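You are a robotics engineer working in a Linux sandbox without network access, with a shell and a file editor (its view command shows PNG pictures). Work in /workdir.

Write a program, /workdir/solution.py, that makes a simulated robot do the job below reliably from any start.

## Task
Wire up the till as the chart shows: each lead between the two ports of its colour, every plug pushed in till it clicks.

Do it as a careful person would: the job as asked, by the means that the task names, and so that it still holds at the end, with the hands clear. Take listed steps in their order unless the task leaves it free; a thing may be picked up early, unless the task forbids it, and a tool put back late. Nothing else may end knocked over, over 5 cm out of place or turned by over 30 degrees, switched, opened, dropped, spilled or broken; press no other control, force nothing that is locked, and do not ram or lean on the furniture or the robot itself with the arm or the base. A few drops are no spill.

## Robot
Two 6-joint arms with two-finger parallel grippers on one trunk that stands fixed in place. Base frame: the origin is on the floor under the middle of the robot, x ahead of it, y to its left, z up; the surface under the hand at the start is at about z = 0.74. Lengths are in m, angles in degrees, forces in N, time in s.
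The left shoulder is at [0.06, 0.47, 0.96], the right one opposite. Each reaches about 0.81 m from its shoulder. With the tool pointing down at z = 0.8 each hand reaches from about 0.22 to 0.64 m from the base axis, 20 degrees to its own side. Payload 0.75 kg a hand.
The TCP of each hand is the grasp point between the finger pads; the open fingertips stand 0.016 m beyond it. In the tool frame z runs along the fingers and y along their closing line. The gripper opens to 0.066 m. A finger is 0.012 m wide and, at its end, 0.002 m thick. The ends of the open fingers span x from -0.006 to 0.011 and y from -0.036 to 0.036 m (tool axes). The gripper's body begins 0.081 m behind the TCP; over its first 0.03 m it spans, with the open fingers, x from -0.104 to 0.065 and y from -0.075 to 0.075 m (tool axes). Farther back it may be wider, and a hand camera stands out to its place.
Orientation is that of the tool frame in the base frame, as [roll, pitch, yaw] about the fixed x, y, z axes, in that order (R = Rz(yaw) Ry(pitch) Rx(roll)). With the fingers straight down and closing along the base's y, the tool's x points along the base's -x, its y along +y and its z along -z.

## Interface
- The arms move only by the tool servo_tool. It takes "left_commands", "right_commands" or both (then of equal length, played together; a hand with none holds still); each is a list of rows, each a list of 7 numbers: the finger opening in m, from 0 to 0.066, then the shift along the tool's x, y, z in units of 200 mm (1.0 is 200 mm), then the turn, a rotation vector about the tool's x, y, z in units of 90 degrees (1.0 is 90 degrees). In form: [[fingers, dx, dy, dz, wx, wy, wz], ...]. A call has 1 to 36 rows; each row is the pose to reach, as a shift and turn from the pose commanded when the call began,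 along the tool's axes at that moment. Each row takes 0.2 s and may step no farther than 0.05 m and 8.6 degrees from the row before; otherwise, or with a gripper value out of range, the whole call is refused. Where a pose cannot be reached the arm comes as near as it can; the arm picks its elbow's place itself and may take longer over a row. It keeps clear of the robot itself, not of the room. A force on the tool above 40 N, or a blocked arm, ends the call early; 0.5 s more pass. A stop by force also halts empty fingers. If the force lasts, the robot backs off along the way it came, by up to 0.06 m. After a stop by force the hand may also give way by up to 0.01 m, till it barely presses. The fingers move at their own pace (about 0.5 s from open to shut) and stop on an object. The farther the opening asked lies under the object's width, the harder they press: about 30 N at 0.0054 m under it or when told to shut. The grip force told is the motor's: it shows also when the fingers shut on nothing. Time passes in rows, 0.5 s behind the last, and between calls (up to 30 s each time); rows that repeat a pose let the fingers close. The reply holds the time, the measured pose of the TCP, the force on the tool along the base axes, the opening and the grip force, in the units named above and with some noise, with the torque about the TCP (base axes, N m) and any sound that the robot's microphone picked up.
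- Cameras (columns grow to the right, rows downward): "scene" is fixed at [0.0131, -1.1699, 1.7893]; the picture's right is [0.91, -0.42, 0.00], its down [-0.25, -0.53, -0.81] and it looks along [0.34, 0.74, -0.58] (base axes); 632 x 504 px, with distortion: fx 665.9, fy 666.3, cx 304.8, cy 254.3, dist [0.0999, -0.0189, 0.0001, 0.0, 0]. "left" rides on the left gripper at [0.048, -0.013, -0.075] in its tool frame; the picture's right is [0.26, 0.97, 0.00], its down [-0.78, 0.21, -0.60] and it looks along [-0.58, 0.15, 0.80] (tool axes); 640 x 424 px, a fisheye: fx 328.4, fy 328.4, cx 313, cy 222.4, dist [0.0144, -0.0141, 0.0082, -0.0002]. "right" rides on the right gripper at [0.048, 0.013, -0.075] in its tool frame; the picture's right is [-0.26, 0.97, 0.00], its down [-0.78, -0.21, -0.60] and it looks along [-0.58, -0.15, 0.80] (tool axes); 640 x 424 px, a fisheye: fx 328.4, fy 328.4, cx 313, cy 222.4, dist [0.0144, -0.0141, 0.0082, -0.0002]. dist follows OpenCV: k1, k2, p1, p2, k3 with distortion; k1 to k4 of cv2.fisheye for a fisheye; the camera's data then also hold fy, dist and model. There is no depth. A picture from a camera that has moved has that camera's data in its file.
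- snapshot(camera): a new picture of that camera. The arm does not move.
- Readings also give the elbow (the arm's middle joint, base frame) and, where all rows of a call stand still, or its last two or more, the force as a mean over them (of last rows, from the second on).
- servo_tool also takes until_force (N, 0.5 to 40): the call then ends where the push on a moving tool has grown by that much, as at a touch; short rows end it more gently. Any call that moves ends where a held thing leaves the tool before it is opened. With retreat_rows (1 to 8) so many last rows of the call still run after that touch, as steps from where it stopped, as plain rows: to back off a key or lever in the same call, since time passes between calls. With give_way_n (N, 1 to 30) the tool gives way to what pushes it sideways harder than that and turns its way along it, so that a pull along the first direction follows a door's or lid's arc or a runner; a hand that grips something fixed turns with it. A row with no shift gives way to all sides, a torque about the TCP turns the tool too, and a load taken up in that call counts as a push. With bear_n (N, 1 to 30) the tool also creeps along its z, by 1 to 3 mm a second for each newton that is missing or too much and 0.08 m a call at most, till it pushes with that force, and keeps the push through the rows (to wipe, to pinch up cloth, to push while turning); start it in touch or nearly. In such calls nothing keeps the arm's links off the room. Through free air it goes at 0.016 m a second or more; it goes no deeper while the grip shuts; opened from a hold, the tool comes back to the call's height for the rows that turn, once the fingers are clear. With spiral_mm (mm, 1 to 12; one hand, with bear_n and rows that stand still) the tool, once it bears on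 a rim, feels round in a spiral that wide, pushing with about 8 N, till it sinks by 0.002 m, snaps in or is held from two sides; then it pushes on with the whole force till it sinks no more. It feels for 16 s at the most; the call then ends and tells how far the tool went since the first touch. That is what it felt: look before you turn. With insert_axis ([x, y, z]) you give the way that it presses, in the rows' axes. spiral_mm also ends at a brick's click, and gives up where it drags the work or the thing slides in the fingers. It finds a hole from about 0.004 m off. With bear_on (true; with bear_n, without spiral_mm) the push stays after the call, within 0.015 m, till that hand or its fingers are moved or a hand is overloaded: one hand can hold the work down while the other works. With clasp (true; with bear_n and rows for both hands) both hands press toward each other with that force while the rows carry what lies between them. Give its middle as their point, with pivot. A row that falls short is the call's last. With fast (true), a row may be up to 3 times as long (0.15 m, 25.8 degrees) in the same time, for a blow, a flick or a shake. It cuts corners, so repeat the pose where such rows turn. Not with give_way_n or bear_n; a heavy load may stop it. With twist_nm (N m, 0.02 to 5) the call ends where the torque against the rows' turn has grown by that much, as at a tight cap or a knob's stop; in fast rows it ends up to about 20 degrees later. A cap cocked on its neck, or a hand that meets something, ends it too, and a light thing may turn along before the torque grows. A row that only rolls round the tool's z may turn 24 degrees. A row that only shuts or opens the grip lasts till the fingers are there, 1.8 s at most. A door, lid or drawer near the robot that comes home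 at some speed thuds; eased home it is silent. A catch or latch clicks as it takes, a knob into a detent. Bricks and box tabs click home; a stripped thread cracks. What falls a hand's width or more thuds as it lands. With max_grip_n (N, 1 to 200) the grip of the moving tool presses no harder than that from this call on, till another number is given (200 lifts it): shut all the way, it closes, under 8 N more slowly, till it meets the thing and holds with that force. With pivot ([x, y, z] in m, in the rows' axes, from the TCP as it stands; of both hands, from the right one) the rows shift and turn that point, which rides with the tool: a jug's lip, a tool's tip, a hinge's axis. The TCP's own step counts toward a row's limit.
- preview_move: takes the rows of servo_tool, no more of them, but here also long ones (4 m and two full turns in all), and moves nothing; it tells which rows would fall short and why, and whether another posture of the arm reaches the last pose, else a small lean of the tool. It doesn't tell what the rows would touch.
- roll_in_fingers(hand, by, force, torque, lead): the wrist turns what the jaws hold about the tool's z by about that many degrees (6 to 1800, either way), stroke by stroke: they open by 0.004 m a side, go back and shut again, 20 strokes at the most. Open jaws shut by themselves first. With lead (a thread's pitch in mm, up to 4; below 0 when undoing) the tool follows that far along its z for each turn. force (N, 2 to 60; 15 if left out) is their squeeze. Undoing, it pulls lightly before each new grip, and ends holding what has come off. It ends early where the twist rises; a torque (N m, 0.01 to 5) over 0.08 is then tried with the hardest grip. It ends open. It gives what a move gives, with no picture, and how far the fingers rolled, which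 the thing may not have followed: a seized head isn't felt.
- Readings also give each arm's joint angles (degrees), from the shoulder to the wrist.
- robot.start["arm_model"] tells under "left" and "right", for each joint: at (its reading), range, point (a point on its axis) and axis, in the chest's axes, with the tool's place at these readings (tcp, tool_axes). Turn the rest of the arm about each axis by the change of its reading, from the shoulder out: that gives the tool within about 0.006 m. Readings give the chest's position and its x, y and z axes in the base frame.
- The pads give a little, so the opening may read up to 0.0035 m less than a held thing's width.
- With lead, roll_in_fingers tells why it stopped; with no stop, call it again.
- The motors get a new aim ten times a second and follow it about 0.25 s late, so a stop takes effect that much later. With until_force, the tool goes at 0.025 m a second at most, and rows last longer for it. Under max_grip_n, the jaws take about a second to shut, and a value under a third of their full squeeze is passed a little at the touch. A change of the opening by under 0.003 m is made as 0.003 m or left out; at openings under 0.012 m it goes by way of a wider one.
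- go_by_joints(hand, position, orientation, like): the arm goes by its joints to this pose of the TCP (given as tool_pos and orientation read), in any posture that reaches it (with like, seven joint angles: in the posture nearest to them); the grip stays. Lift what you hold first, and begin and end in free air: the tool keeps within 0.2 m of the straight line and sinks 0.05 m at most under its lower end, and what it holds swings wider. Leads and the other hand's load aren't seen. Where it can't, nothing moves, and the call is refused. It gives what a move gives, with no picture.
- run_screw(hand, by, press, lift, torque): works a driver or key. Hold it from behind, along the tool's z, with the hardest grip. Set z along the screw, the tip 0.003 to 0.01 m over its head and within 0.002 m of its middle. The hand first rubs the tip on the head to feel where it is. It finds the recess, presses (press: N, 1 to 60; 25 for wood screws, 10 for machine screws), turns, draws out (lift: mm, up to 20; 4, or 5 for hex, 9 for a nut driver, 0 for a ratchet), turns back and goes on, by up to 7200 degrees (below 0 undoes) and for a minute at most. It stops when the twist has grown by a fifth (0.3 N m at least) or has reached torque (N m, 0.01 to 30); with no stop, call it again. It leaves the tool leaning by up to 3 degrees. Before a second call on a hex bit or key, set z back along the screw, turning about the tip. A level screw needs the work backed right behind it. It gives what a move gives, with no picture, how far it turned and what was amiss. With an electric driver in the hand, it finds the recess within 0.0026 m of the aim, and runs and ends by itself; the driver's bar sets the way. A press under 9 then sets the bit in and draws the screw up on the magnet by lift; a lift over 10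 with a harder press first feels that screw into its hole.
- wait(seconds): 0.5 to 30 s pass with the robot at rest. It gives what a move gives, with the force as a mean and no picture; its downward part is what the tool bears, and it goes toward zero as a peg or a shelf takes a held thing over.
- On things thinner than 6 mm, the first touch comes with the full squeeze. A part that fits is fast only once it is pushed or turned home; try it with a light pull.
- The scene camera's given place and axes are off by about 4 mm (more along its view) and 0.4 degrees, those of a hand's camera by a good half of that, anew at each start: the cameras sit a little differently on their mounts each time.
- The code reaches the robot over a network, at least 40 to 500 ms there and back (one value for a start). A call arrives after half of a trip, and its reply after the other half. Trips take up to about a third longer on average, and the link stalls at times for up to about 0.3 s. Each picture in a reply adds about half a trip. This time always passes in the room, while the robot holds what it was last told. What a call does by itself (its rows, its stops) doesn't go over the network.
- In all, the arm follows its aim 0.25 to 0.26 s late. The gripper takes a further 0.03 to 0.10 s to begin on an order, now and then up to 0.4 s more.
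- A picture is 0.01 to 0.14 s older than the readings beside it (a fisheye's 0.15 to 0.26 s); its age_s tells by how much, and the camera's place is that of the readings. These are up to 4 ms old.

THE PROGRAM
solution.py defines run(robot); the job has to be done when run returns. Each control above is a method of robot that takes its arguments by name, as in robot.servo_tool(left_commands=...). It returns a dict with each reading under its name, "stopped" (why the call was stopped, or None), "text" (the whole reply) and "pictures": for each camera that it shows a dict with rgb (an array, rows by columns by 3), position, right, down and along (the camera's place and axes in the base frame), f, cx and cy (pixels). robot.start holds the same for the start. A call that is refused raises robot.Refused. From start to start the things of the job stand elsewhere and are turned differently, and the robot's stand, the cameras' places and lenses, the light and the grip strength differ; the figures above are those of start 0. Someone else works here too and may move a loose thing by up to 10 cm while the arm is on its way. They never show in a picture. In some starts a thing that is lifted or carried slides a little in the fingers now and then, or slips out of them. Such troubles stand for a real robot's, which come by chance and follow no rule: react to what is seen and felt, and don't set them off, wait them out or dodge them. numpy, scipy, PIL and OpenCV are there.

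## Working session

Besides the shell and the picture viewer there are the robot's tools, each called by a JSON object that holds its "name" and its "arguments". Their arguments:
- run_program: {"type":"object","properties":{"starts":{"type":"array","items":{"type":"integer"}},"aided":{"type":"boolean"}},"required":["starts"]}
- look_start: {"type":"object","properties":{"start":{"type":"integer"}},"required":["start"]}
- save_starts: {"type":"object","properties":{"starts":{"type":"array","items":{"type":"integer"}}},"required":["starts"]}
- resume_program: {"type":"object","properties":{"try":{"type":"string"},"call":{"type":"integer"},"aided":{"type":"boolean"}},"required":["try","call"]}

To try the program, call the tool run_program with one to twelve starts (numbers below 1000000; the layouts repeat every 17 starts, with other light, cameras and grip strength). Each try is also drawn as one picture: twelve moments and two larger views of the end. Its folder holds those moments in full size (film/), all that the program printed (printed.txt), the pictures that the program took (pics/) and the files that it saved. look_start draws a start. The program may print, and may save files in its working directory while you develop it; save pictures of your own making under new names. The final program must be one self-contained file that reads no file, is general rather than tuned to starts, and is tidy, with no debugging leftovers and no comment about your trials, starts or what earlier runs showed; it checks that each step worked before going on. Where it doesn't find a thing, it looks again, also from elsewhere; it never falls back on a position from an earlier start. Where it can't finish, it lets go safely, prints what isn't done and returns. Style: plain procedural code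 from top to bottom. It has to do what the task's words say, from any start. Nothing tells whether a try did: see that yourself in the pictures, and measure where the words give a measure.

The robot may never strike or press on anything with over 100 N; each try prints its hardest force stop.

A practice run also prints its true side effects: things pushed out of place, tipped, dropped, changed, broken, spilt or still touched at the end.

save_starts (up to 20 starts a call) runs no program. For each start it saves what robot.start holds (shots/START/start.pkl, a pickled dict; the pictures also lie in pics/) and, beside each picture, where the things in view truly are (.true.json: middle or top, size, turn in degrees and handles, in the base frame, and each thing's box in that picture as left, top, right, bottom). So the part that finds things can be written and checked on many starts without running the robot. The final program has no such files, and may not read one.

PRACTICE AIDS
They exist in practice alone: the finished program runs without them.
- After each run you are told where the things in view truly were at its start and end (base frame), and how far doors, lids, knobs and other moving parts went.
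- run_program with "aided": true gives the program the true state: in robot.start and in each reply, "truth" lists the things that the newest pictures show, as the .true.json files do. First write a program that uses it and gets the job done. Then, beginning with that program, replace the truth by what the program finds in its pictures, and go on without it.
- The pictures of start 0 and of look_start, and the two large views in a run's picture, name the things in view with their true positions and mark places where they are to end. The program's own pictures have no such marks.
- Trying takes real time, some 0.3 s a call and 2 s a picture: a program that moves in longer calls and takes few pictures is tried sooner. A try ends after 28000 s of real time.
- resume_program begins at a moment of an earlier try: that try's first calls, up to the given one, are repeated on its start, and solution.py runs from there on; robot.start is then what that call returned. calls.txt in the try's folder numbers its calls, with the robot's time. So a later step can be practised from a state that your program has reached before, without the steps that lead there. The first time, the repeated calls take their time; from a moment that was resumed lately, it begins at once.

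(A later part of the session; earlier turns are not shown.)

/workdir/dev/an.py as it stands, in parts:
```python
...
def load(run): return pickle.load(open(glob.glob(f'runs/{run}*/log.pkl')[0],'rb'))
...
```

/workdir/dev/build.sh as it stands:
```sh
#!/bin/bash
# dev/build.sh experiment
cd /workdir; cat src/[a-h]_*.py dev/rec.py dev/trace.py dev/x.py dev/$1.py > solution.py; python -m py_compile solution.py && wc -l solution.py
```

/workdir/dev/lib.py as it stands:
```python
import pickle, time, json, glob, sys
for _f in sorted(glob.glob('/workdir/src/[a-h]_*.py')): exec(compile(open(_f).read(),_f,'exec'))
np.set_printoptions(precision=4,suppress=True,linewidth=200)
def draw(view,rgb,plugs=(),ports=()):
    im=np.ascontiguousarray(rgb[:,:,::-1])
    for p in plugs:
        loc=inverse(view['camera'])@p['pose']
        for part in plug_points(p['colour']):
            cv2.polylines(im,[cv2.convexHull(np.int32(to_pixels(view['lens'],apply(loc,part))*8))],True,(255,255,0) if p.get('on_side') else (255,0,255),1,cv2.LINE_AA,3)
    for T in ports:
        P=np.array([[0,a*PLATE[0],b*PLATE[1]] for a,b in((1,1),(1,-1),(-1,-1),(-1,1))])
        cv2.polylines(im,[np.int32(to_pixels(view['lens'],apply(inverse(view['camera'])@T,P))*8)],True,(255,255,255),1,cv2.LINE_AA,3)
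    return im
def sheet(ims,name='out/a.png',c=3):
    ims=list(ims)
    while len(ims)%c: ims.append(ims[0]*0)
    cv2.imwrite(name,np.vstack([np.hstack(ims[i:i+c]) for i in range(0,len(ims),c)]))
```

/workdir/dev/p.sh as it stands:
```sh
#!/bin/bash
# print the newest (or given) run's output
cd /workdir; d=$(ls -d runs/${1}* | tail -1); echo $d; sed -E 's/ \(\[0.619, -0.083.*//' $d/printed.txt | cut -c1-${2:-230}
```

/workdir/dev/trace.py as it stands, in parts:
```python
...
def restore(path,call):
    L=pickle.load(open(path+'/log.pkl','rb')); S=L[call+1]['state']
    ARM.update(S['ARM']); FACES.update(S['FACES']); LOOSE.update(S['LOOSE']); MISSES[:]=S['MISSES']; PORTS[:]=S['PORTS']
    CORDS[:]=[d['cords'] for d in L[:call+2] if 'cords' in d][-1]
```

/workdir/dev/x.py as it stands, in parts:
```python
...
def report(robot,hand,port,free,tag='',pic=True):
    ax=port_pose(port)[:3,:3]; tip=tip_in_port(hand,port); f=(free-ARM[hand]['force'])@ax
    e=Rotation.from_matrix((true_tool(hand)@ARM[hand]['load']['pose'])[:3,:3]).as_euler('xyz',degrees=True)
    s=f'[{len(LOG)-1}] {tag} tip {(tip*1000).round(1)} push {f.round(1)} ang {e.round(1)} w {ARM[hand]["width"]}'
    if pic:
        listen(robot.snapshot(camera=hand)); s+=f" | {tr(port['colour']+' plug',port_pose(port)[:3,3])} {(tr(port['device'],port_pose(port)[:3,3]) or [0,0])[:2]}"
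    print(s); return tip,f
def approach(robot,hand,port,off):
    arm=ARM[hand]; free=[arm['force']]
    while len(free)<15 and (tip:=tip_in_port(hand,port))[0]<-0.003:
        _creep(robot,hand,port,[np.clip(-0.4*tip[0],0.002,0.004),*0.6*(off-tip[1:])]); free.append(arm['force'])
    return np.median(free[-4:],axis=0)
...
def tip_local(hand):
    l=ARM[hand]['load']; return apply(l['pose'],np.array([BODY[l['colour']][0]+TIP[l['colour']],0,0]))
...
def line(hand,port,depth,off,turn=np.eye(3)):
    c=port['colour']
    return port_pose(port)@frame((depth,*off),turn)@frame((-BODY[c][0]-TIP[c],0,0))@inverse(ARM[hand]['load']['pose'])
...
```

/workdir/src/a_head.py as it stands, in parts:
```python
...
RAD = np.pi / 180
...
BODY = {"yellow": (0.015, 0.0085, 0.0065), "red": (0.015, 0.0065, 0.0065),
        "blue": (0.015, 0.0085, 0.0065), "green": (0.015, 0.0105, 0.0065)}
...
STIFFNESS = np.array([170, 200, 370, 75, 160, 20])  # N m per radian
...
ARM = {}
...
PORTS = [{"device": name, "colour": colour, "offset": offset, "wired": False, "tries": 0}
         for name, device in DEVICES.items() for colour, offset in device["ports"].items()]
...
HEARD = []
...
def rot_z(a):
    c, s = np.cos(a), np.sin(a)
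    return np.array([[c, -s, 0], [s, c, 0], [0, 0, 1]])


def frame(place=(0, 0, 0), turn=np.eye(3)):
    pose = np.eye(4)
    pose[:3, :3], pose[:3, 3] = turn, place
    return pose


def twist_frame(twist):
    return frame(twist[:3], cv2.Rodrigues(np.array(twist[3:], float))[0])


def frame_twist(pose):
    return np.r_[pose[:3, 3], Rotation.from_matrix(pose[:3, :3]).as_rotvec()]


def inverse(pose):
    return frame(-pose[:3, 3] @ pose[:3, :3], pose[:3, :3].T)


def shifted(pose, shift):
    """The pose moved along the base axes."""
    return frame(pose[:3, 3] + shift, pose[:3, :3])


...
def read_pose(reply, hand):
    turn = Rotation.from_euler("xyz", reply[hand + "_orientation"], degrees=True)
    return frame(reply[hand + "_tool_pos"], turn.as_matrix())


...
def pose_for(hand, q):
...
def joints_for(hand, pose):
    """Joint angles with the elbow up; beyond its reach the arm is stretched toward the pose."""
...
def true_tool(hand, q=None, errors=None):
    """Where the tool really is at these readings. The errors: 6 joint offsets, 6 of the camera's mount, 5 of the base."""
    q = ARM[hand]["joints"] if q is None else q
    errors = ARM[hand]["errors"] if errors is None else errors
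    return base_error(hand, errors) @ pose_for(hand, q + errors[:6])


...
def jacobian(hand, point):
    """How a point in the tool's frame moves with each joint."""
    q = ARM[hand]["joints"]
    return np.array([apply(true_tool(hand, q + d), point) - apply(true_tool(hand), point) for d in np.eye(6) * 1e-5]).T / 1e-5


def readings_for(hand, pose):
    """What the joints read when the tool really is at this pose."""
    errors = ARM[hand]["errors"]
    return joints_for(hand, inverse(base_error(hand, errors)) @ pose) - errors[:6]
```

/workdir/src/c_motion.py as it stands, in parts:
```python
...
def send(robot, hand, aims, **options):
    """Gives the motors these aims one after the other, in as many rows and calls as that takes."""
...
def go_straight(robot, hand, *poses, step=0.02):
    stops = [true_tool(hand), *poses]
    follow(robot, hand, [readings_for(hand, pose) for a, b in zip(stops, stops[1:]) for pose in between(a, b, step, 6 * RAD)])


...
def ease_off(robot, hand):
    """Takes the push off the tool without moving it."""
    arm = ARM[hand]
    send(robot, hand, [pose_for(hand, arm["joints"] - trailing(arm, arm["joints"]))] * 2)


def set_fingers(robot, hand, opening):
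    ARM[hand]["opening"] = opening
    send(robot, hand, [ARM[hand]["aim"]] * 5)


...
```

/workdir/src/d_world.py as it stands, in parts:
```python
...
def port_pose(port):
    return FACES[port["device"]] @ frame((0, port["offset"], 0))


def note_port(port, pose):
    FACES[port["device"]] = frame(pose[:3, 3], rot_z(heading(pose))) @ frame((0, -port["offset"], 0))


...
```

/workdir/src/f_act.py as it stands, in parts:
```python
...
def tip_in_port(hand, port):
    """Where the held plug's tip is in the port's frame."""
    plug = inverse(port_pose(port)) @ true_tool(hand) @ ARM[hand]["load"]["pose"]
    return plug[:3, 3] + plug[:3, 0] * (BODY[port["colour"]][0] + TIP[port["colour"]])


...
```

```bash
cd /workdir && cat > dev/t30.py <<'E'
exec(open('dev/an.py').read())
L=load(sys.argv[1]); h=sys.argv[2]; a,b=int(sys.argv[3]),int(sys.argv[4]); P=None
for i in range(a,b):
    d=L[i]
    if h+'_tool_pos' not in d: continue
    T=read_pose(d,h)
    if d['call']=='servo_tool' and h+'_commands' in d['kw'] and P is not None:
        row=np.array(d['kw'][h+'_commands'][-1]); w=frame_twist(inverse(P)@T)
        print(i,'cmd',(row[1:4]*200).round(2),(row[4:]*90).round(2),'got',(w[:3]*1000).round(2),(w[3:]/RAD).round(2),d[h+'_joint angles'])
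    P=T
E
python dev/t30.py 015 right 0 14; python dev/t30.py 014 right 0 12
```

```text
1 cmd [-3.13 -0.16  3.13] [0.41 0.45 0.77] got [-3.69 -1.11  3.18] [0.7  0.42 0.73] [43.5, 35.8, 0.0, 91.6, -24.5, 38.8, 57.4]
2 cmd [-3.4   0.14  2.25] [-0.28  0.03  0.04] got [-2.51 -0.35  2.54] [-0.16  0.3   0.09] [43.1, 36.3, 0.0, 91.0, -23.7, 38.8, 56.4]
3 cmd [-3.65  0.28  1.5 ] [-0.11 -0.27 -0.04] got [-3.7   0.28  1.04] [-0.26 -0.2   0.1 ] [42.8, 36.7, 0.0, 90.3, -23.5, 38.8, 56.0]
4 cmd [-3.61 -0.    1.74] [ 0.16 -0.07 -0.14] got [-3.97 -0.34  1.61] [ 0.25 -0.31 -0.36] [42.6, 37.1, 0.0, 89.5, -24.0, 38.9, 55.7]
5 cmd [-3.62  0.07  1.7 ] [-0.08  0.24  0.23] got [-2.22  0.45  2.31] [-0.26  0.2   0.09] [42.2, 37.6, 0.0, 88.7, -23.1, 39.0, 54.7]
6 cmd [-2.78 -0.18  0.53] [0.19 0.04 0.15] got [-3.38  0.79  0.06] [0.34 0.1  0.09] [42.2, 38.1, 0.0, 87.5, -23.1, 40.0, 54.6]
7 cmd [-1.73 -0.76  0.91] [-0.14 -0.06  0.06] got [-1.86 -0.82  0.88] [ 0.08 -0.1   0.19] [42.0, 38.3, 0.0, 87.2, -23.0, 40.1, 54.4]
8 cmd [-0.84 -0.03  0.74] [-0.01  0.02 -0.09] got [-0.88 -0.45  0.69] [0. 0. 0.] [41.9, 38.4, 0.0, 87.1, -23.0, 40.1, 54.3]
9 cmd [-1.02 -0.06  0.42] [ 0. -0.  0.] got [-1.18  0.73  0.14] [-0.06  0.    0.09] [41.9, 38.6, 0.0, 86.7, -22.8, 40.3, 54.2]
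10 cmd [-1.02 -0.06  0.42] [ 0. -0.  0.] got [-0.19  0.09  0.08] [ 0.   0.1 -0. ] [41.9, 38.6, 0.0, 86.5, -22.7, 40.4, 54.1]
11 cmd [-0.16 -0.01  0.07] [ 0. -0.  0.] got [0.04 0.   0.09] [0. 0. 0.] [41.9, 38.7, 0.0, 86.5, -22.7, 40.5, 54.1]
12 cmd [-0. -0.  0.] [ 0. -0.  0.] got [-0.01  0.1   0.  ] [0.14 0.1  0.09] [41.9, 38.7, 0.0, 86.4, -22.7, 40.5, 54.1]
13 cmd [ 0.03  0.   -0.01] [-0.  0. -0.] got [-0.09 -0.01  0.04] [0. 0. 0.] [41.9, 38.7, 0.0, 86.4, -22.6, 40.6, 54.1]
1 cmd [-2.99 -0.44  3.12] [0.01 0.01 0.  ] got [-3.2  -1.08  3.08] [ 0.06 -0.   -0.09] [43.5, 35.5, 0.0, 92.6, -24.9, 37.5, 57.0]
2 cmd [-3.41 -0.07  2.19] [0.01 0.   0.  ] got [-3.65 -0.8   2.29] [ 0.06 -0.1  -0.09] [43.1, 36.0, 0.0, 91.8, -24.8, 37.6, 56.4]
3 cmd [-3.58  0.26  1.84] [0.01 0.   0.  ] got [-3.66  0.6   1.51] [0. 0. 0.] [42.9, 36.5, 0.0, 90.8, -24.4, 38.0, 55.8]
4 cmd [-3.54 -0.27  1.84] [0.01 0.   0.  ] got [-3.23 -0.17  2.11] [0. 0. 0.] [42.6, 37.0, 0.0, 89.9, -24.1, 38.3, 55.1]
5 cmd [-3.64 -0.31  1.43] [0.01 0.   0.  ] got [-2.55 -0.11  1.17] [ 0.   0.1 -0. ] [42.4, 37.4, 0.0, 89.2, -23.8, 38.5, 54.6]
6 cmd [-2.65 -0.3   0.92] [0.01 0.   0.  ] got [-2.77 -0.13  1.15] [0. 0. 0.] [42.1, 37.8, 0.0, 88.5, -23.6, 38.7, 54.1]
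7 cmd [-1.89 -0.29  0.61] [0. 0. 0.] got [-2.44 -0.4   0.59] [0. 0. 0.] [41.9, 37.9, 0.0, 88.0, -23.4, 38.9, 53.7]
8 cmd [-1.08 -0.09  0.51] [0. 0. 0.] got [-0.58  0.05  0.45] [0. 0. 0.] [41.8, 38.1, 0.0, 87.8, -23.3, 39.0, 53.6]
9 cmd [-1.11 -0.13  0.43] [0. 0. 0.] got [-0.71  0.04  0.4 ] [ 0.1 -0.  -0. ] [41.8, 38.2, 0.0, 87.6, -23.1, 39.1, 53.3]
10 cmd [-1.12 -0.15  0.4 ] [0. 0. 0.] got [-0.37 -0.03  0.15] [-0.04  0.1  -0.09] [41.7, 38.3, 0.0, 87.4, -23.0, 39.2, 53.1]
```

```bash
cd /workdir && cat >> dev/x.py <<'E'
def touch(robot,hand,port,off):
    arm=ARM[hand]; ax=port_pose(port)[:3,:3]
    free=approach(robot,hand,port,off)
    for k in range(12):
        tip,f=report(robot,hand,port,free,'touch',False)
        if f[0]>1.2 or tip[0]>0.002: break
        _creep(robot,hand,port,[0.0009,*0.4*(off-tip[1:])])
    return free
def wiggle_rows(hand,port,aim,amp,kind):
    P=true_tool(hand)@ARM[hand]['load']['pose']@frame((BODY[port['colour']][0]+0.004,0,0)); T=true_tool(hand); q=ARM[hand]['joints']
    out=[]
    for w in kind:
        out.append(aim+readings_for(hand,P@twist_frame(np.r_[0,0,0,np.array(w)*amp*RAD])@inverse(P)@T)-q)
    return out
def press3(robot,hand,port,free,dF=1.5,most=24,n=30,pic=True,upto=0.02,follow=1.0,amp=0,kind=(),F=1.5):
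    arm=ARM[hand]; ax=port_pose(port)[:3,:3]; HEARD.clear(); last=tip_in_port(hand,port)
    for k in range(n):
        tip,f=report(robot,hand,port,free,f'F {F:.1f} dq {((joints_for(hand,arm["aim"])-arm["joints"])/RAD).round(2)}',pic and k%2==1)
        if F>most or tip[0]>upto or any('snap' in s for s in HEARD): break
        moved=max(tip[0]-last[0],0); last=np.maximum(tip,last)
        d=dF if moved<0.0005 else 0.0
        step=readings_for(hand,shifted(true_tool(hand),ax[:,0]*moved*follow))-arm['joints']+d*ax[:,0]@jacobian(hand,tip_local(hand))/STIFFNESS; F+=d
        aim=joints_for(hand,arm['aim'])+step
        send(robot,hand,[pose_for(hand,q) for q in wiggle_rows(hand,port,aim,amp,kind)]+[pose_for(hand,aim)]*3)
    return any('snap' in s for s in HEARD)
E
cat > dev/e9.py <<'E'
def main(robot):
    restore('/workdir/runs/013_start0',41); hand='right'; arm=ARM[hand]
    port=[p for p in PORTS if p['colour']=='green' and p['device']=='till'][0]
    note_port(port,frame((0.52205,-0.1570,0.7856),rot_z(0.0*RAD))); off=np.zeros(2)
    go_straight(robot,hand,line(hand,port,-0.02,off),step=0.004)
    free=touch(robot,hand,port,off)
    press3(robot,hand,port,free,most=27,n=30)
    ease_off(robot,hand); report(robot,hand,port,free,'eased')
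    set_fingers(robot,hand,0.026); report(robot,hand,port,free,'opened')
E
dev/build.sh e9
```

```text
1455 solution.py
```

{"name": "resume_program", "arguments": {"try": "013_start0", "call": 41, "aided": true}}

```text
start 0: the program ran to its end; ended at 178 s after 36 calls; force stops 0; side effects: none; picture: runs/016_start0/film.png
truly, at the start (base frame, m): yellow lead middle [0.45, 0.235, 0.743]; yellow plug middle [0.405, 0.101, 0.746], turned 164.0 degrees; yellow plug middle [0.451, 0.087, 0.746], turned 164.0 degrees; red lead middle [0.376, 0.342, 0.743]; red plug middle [0.338, 0.202, 0.746], turned 174.0 degrees; red plug middle [0.386, 0.197, 0.746], turned 175.0 degrees; blue lead middle [0.28, -0.233, 0.743]; blue plug middle [0.259, -0.089, 0.746], turned -1.0 degrees; blue plug middle [0.307, -0.09, 0.746], turned -1.0 degrees; green lead middle [0.364, -0.125, 0.743]; green plug middle [0.276, -0.01, 0.746], turned 26.0 degrees; green plug middle [0.319, 0.011, 0.746], turned 26.0 degrees; receipt printer middle [0.582, 0.152, 0.807], turned -90.0 degrees; till computer middle [0.619, -0.083, 0.868], turned -90.0 degrees
truly, at the end (base frame, m): yellow lead middle [0.45, 0.235, 0.743]; yellow plug middle [0.405, 0.101, 0.746], turned 164.0 degrees; yellow plug middle [0.451, 0.087, 0.746], turned 164.0 degrees; red lead middle [0.376, 0.342, 0.743]; red plug middle [0.338, 0.202, 0.746], turned 174.0 degrees; red plug middle [0.386, 0.197, 0.746], turned 175.0 degrees; blue lead middle [0.279, -0.233, 0.743]; blue plug middle [0.259, -0.089, 0.746], turned -1.0 degrees; blue plug middle [0.306, -0.091, 0.747], turned -1.0 degrees; green lead middle [0.354, -0.164, 0.752]; green plug middle [0.278, -0.013, 0.746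], turned 28.0 degrees; green plug middle [0.503, -0.154, 0.785], turned -90.0 degrees; till computer middle [0.619, -0.083, 0.868], turned -90.0 degrees; counter scale middle [0.572, -0.367, 0.788], turned -115.0 degrees; receipt printer middle [0.582, 0.152, 0.807], turned -90.0 degrees; cash drawer middle [0.638, 0.382, 0.785], turned -91.0 degrees
[1.6 0.3 0.5] push [ 2.8  0.6 -0.4] ang [-0.2  0.1 -0. ] w 0.0198 | ([0.496, -0.153, 0.785], 0.0, 89, [0.778, 0.792]) ([0.619, -0.083, 0.868], 0.0)
[15] F 6.0 dq [-0.67  0.46 -0.47 -0.45 -0.21  0.12] tip [2.1 0.6 0.4] push [ 5.9  0.9 -0.2] ang [-0.3  0.1  0. ] w 0.0198
[16] F 7.5 dq [-0.8   0.44 -0.62 -0.59 -0.19  0.24] tip [2.5 0.5 0.4] push [ 1.9 -4.1 -0.9] ang [-0.3  0.1  0.1] w 0.0198 | ([0.497, -0.154, 0.785], 0.0, 89, [0.778, 0.792]) ([0.619, -0.083, 0.868], 0.0)
[18] F 9.0 dq [-0.93  0.43 -0.73 -0.87 -0.28  0.2 ] tip [2.6 0.2 0.4] push [ 9.3  1.8 -0.6] ang [-0.2  0.3 -0. ] w 0.0198
[19] F 10.5 dq [-1.09  0.33 -0.71 -0.98 -0.4   0.12] tip [2.8 0.2 0.4] push [ 8.2  0.4 -0.2] ang [-0.2  0.3 -0.1] w 0.0198 | ([0.497, -0.154, 0.785], 0.0, 89, [0.778, 0.792]) ([0.619, -0.083, 0.868], 0.0)
[21] F 12.0 dq [-1.22  0.25 -0.68 -1.08 -0.57  0.24] tip [ 3.5 -0.   0.6] push [ 7.6 -2.   0.2] ang [-0.3  0.2 -0.1] w 0.0198
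[22] F 12.0 dq [-1.26  0.31 -0.8  -1.05 -0.52  0.17] tip [ 3.7 -0.   0.6] push [ 8.3 -1.3  0.5] ang [-0.3  0.2 -0.1] w 0.0198 | ([0.498, -0.154, 0.785], 0.0, 89, [0.778, 0.792]) ([0.619, -0.083, 0.868], 0.0)
[24] F 13.5 dq [-1.35  0.23 -0.89 -1.26 -0.44  0.29] tip [ 4.3 -0.1  0.3] push [ 5.9 -5.6 -0.9] ang [-0.2  0.2 -0. ] w 0.0198
[25] F 13.5 dq [-1.35  0.29 -1.   -1.3  -0.34  0.21] tip [ 4.5 -0.1  0.3] push [ 8.1 -4.2 -1.6] ang [-0.1  0.3 -0.1] w 0.0198 | ([0.499, -0.154, 0.785], 0.0, 89, [0.778, 0.792]) ([0.619, -0.083, 0.868], 0.0)
[27] F 15.0 dq [-1.5   0.22 -1.05 -1.43 -0.41  0.23] tip [ 4.8 -0.1  0.3] push [ 7.3 -5.5 -2. ] ang [-0.1  0.3 -0.1] w 0.0198
[28] F 16.5 dq [-1.72  0.18 -1.11 -1.36 -0.5   0.12] tip [5.1 0.1 0.6] push [13.7 -1.5 -1.1] ang [-0.2  0.2 -0. ] w 0.0198 | ([0.5, -0.154, 0.785], 0.0, 89, [0.778, 0.792]) ([0.619, -0.083, 0.868], 0.0)
[30] F 18.0 dq [-1.81  0.11 -1.09 -1.84 -0.66  0.68] tip [5.3 0.1 0.5] push [18.7  2.3 -0.5] ang [-0.2  0.3  0.2] w 0.0198
   [31] !! stopped=None heard=snap []
[31] F 19.5 dq [-1.8   0.   -1.22 -1.54 -0.11  0.19] tip [ 8.1 -0.4  0.7] push [10.2 -4.5  1.7] ang [ 0.1 -0.1 -0. ] w 0.0198 | ([0.503, -0.154, 0.785], 0.0, 90, [0.778, 0.792]) ([0.619, -0.083, 0.868], 0.0)
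[33] eased tip [ 8.2 -0.4  0.5] push [-4.6 -5.9 -4.1] ang [ 0.1 -0.  -0. ] w 0.0198 | ([0.503, -0.154, 0.785], 0.0, 90, [0.778, 0.792]) ([0.619, -0.083, 0.868], 0.0)
[35] opened tip [ 8.6 -0.2  0.5] push [-5.7 -5.3 -1.2] ang [ 0.2 -0.1 -0.1] w 0.0258 | ([0.503, -0.154, 0.785], 0.0, 90, [0.778, 0.792]) ([0.619, -0.083, 0.868], 0.0)
```

```bash
cd /workdir && dev/p.sh
```

```text
runs/016_start0
[7] touch tip [-0.9  0.6  0.3] push [ 0.2 -0.1 -0. ] ang [-0.1 -0.   0. ] w 0.0198
[8] touch tip [0.1 0.5 0.6] push [ 0.4  0.2 -0.1] ang [-0.1 -0.1  0. ] w 0.0198
[9] touch tip [0.6 0.9 0.5] push [ 1.8  0.7 -1.5] ang [-0.1 -0.1 -0.1] w 0.0198
[9] F 1.5 dq [-0.26  0.81 -0.73  0.22  0.55 -0.45] tip [0.6 0.9 0.5] push [ 1.8  0.7 -1.5] ang [-0.1 -0.1 -0.1] w 0.0198
[10] F 3.0 dq [-0.32  0.68 -0.64 -0.22  0.34  0.19] tip [0.8 0.7 0.3] push [ 2.6 -0.2 -0.1] ang [-0.1  0.1  0.2] w 0.0198 | ([0.495, -0.153, 0.785], 0.0, 89, [0.778, 0.792])
[12] F 4.5 dq [-0.46  0.6  -0.61 -0.26  0.12  0.07] tip [1.4 0.2 0.5] push [ 1.2 -1.7  0.2] ang [-0.2  0.1  0.1] w 0.0198
[13] F 4.5 dq [-0.51  0.63 -0.65 -0.2   0.09 -0.11] tip [1.6 0.3 0.5] push [ 2.8  0.6 -0.4] ang [-0.2  0.1 -0. ] w 0.0198 | ([0.496, -0.153, 0.785], 0.0, 89, [0.778, 0.792])
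[15] F 6.0 dq [-0.67  0.46 -0.47 -0.45 -0.21  0.12] tip [2.1 0.6 0.4] push [ 5.9  0.9 -0.2] ang [-0.3  0.1  0. ] w 0.0198
[16] F 7.5 dq [-0.8   0.44 -0.62 -0.59 -0.19  0.24] tip [2.5 0.5 0.4] push [ 1.9 -4.1 -0.9] ang [-0.3  0.1  0.1] w 0.0198 | ([0.497, -0.154, 0.785], 0.0, 89, [0.778, 0.792])
[18] F 9.0 dq [-0.93  0.43 -0.73 -0.87 -0.28  0.2 ] tip [2.6 0.2 0.4] push [ 9.3  1.8 -0.6] ang [-0.2  0.3 -0. ] w 0.0198
[19] F 10.5 dq [-1.09  0.33 -0.71 -0.98 -0.4   0.12] tip [2.8 0.2 0.4] push [ 8.2  0.4 -0.2] ang [-0.2  0.3 -0.1] w 0.0198 | ([0.497, -0.154, 0.785], 0.0, 89, [0.778, 0.792])
[21] F 12.0 dq [-1.22  0.25 -0.68 -1.08 -0.57  0.24] tip [ 3.5 -0.   0.6] push [ 7.6 -2.   0.2] ang [-0.3  0.2 -0.1] w 0.0198
[22] F 12.0 dq [-1.26  0.31 -0.8  -1.05 -0.52  0.17] tip [ 3.7 -0.   0.6] push [ 8.3 -1.3  0.5] ang [-0.3  0.2 -0.1] w 0.0198 | ([0.498, -0.154, 0.785], 0.0, 89, [0.778, 0.792])
[24] F 13.5 dq [-1.35  0.23 -0.89 -1.26 -0.44  0.29] tip [ 4.3 -0.1  0.3] push [ 5.9 -5.6 -0.9] ang [-0.2  0.2 -0. ] w 0.0198
[25] F 13.5 dq [-1.35  0.29 -1.   -1.3  -0.34  0.21] tip [ 4.5 -0.1  0.3] push [ 8.1 -4.2 -1.6] ang [-0.1  0.3 -0.1] w 0.0198 | ([0.499, -0.154, 0.785], 0.0, 89, [0.778, 0.792])
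[27] F 15.0 dq [-1.5   0.22 -1.05 -1.43 -0.41  0.23] tip [ 4.8 -0.1  0.3] push [ 7.3 -5.5 -2. ] ang [-0.1  0.3 -0.1] w 0.0198
[28] F 16.5 dq [-1.72  0.18 -1.11 -1.36 -0.5   0.12] tip [5.1 0.1 0.6] push [13.7 -1.5 -1.1] ang [-0.2  0.2 -0. ] w 0.0198 | ([0.5, -0.154, 0.785], 0.0, 89, [0.778, 0.792])
[30] F 18.0 dq [-1.81  0.11 -1.09 -1.84 -0.66  0.68] tip [5.3 0.1 0.5] push [18.7  2.3 -0.5] ang [-0.2  0.3  0.2] w 0.0198
   [31] !! stopped=None heard=snap []
[31] F 19.5 dq [-1.8   0.   -1.22 -1.54 -0.11  0.19] tip [ 8.1 -0.4  0.7] push [10.2 -4.5  1.7] ang [ 0.1 -0.1 -0. ] w 0.0198 | ([0.503, -0.154, 0.785], 0.0, 90, [0.778, 0.792])
[33] eased tip [ 8.2 -0.4  0.5] push [-4.6 -5.9 -4.1] ang [ 0.1 -0.  -0. ] w 0.0198 | ([0.503, -0.154, 0.785], 0.0, 90, [0.778, 0.792])
[35] opened tip [ 8.6 -0.2  0.5] push [-5.7 -5.3 -1.2] ang [ 0.2 -0.1 -0.1] w 0.0258 | ([0.503, -0.154, 0.785], 0.0, 90, [0.778, 0.792])
```

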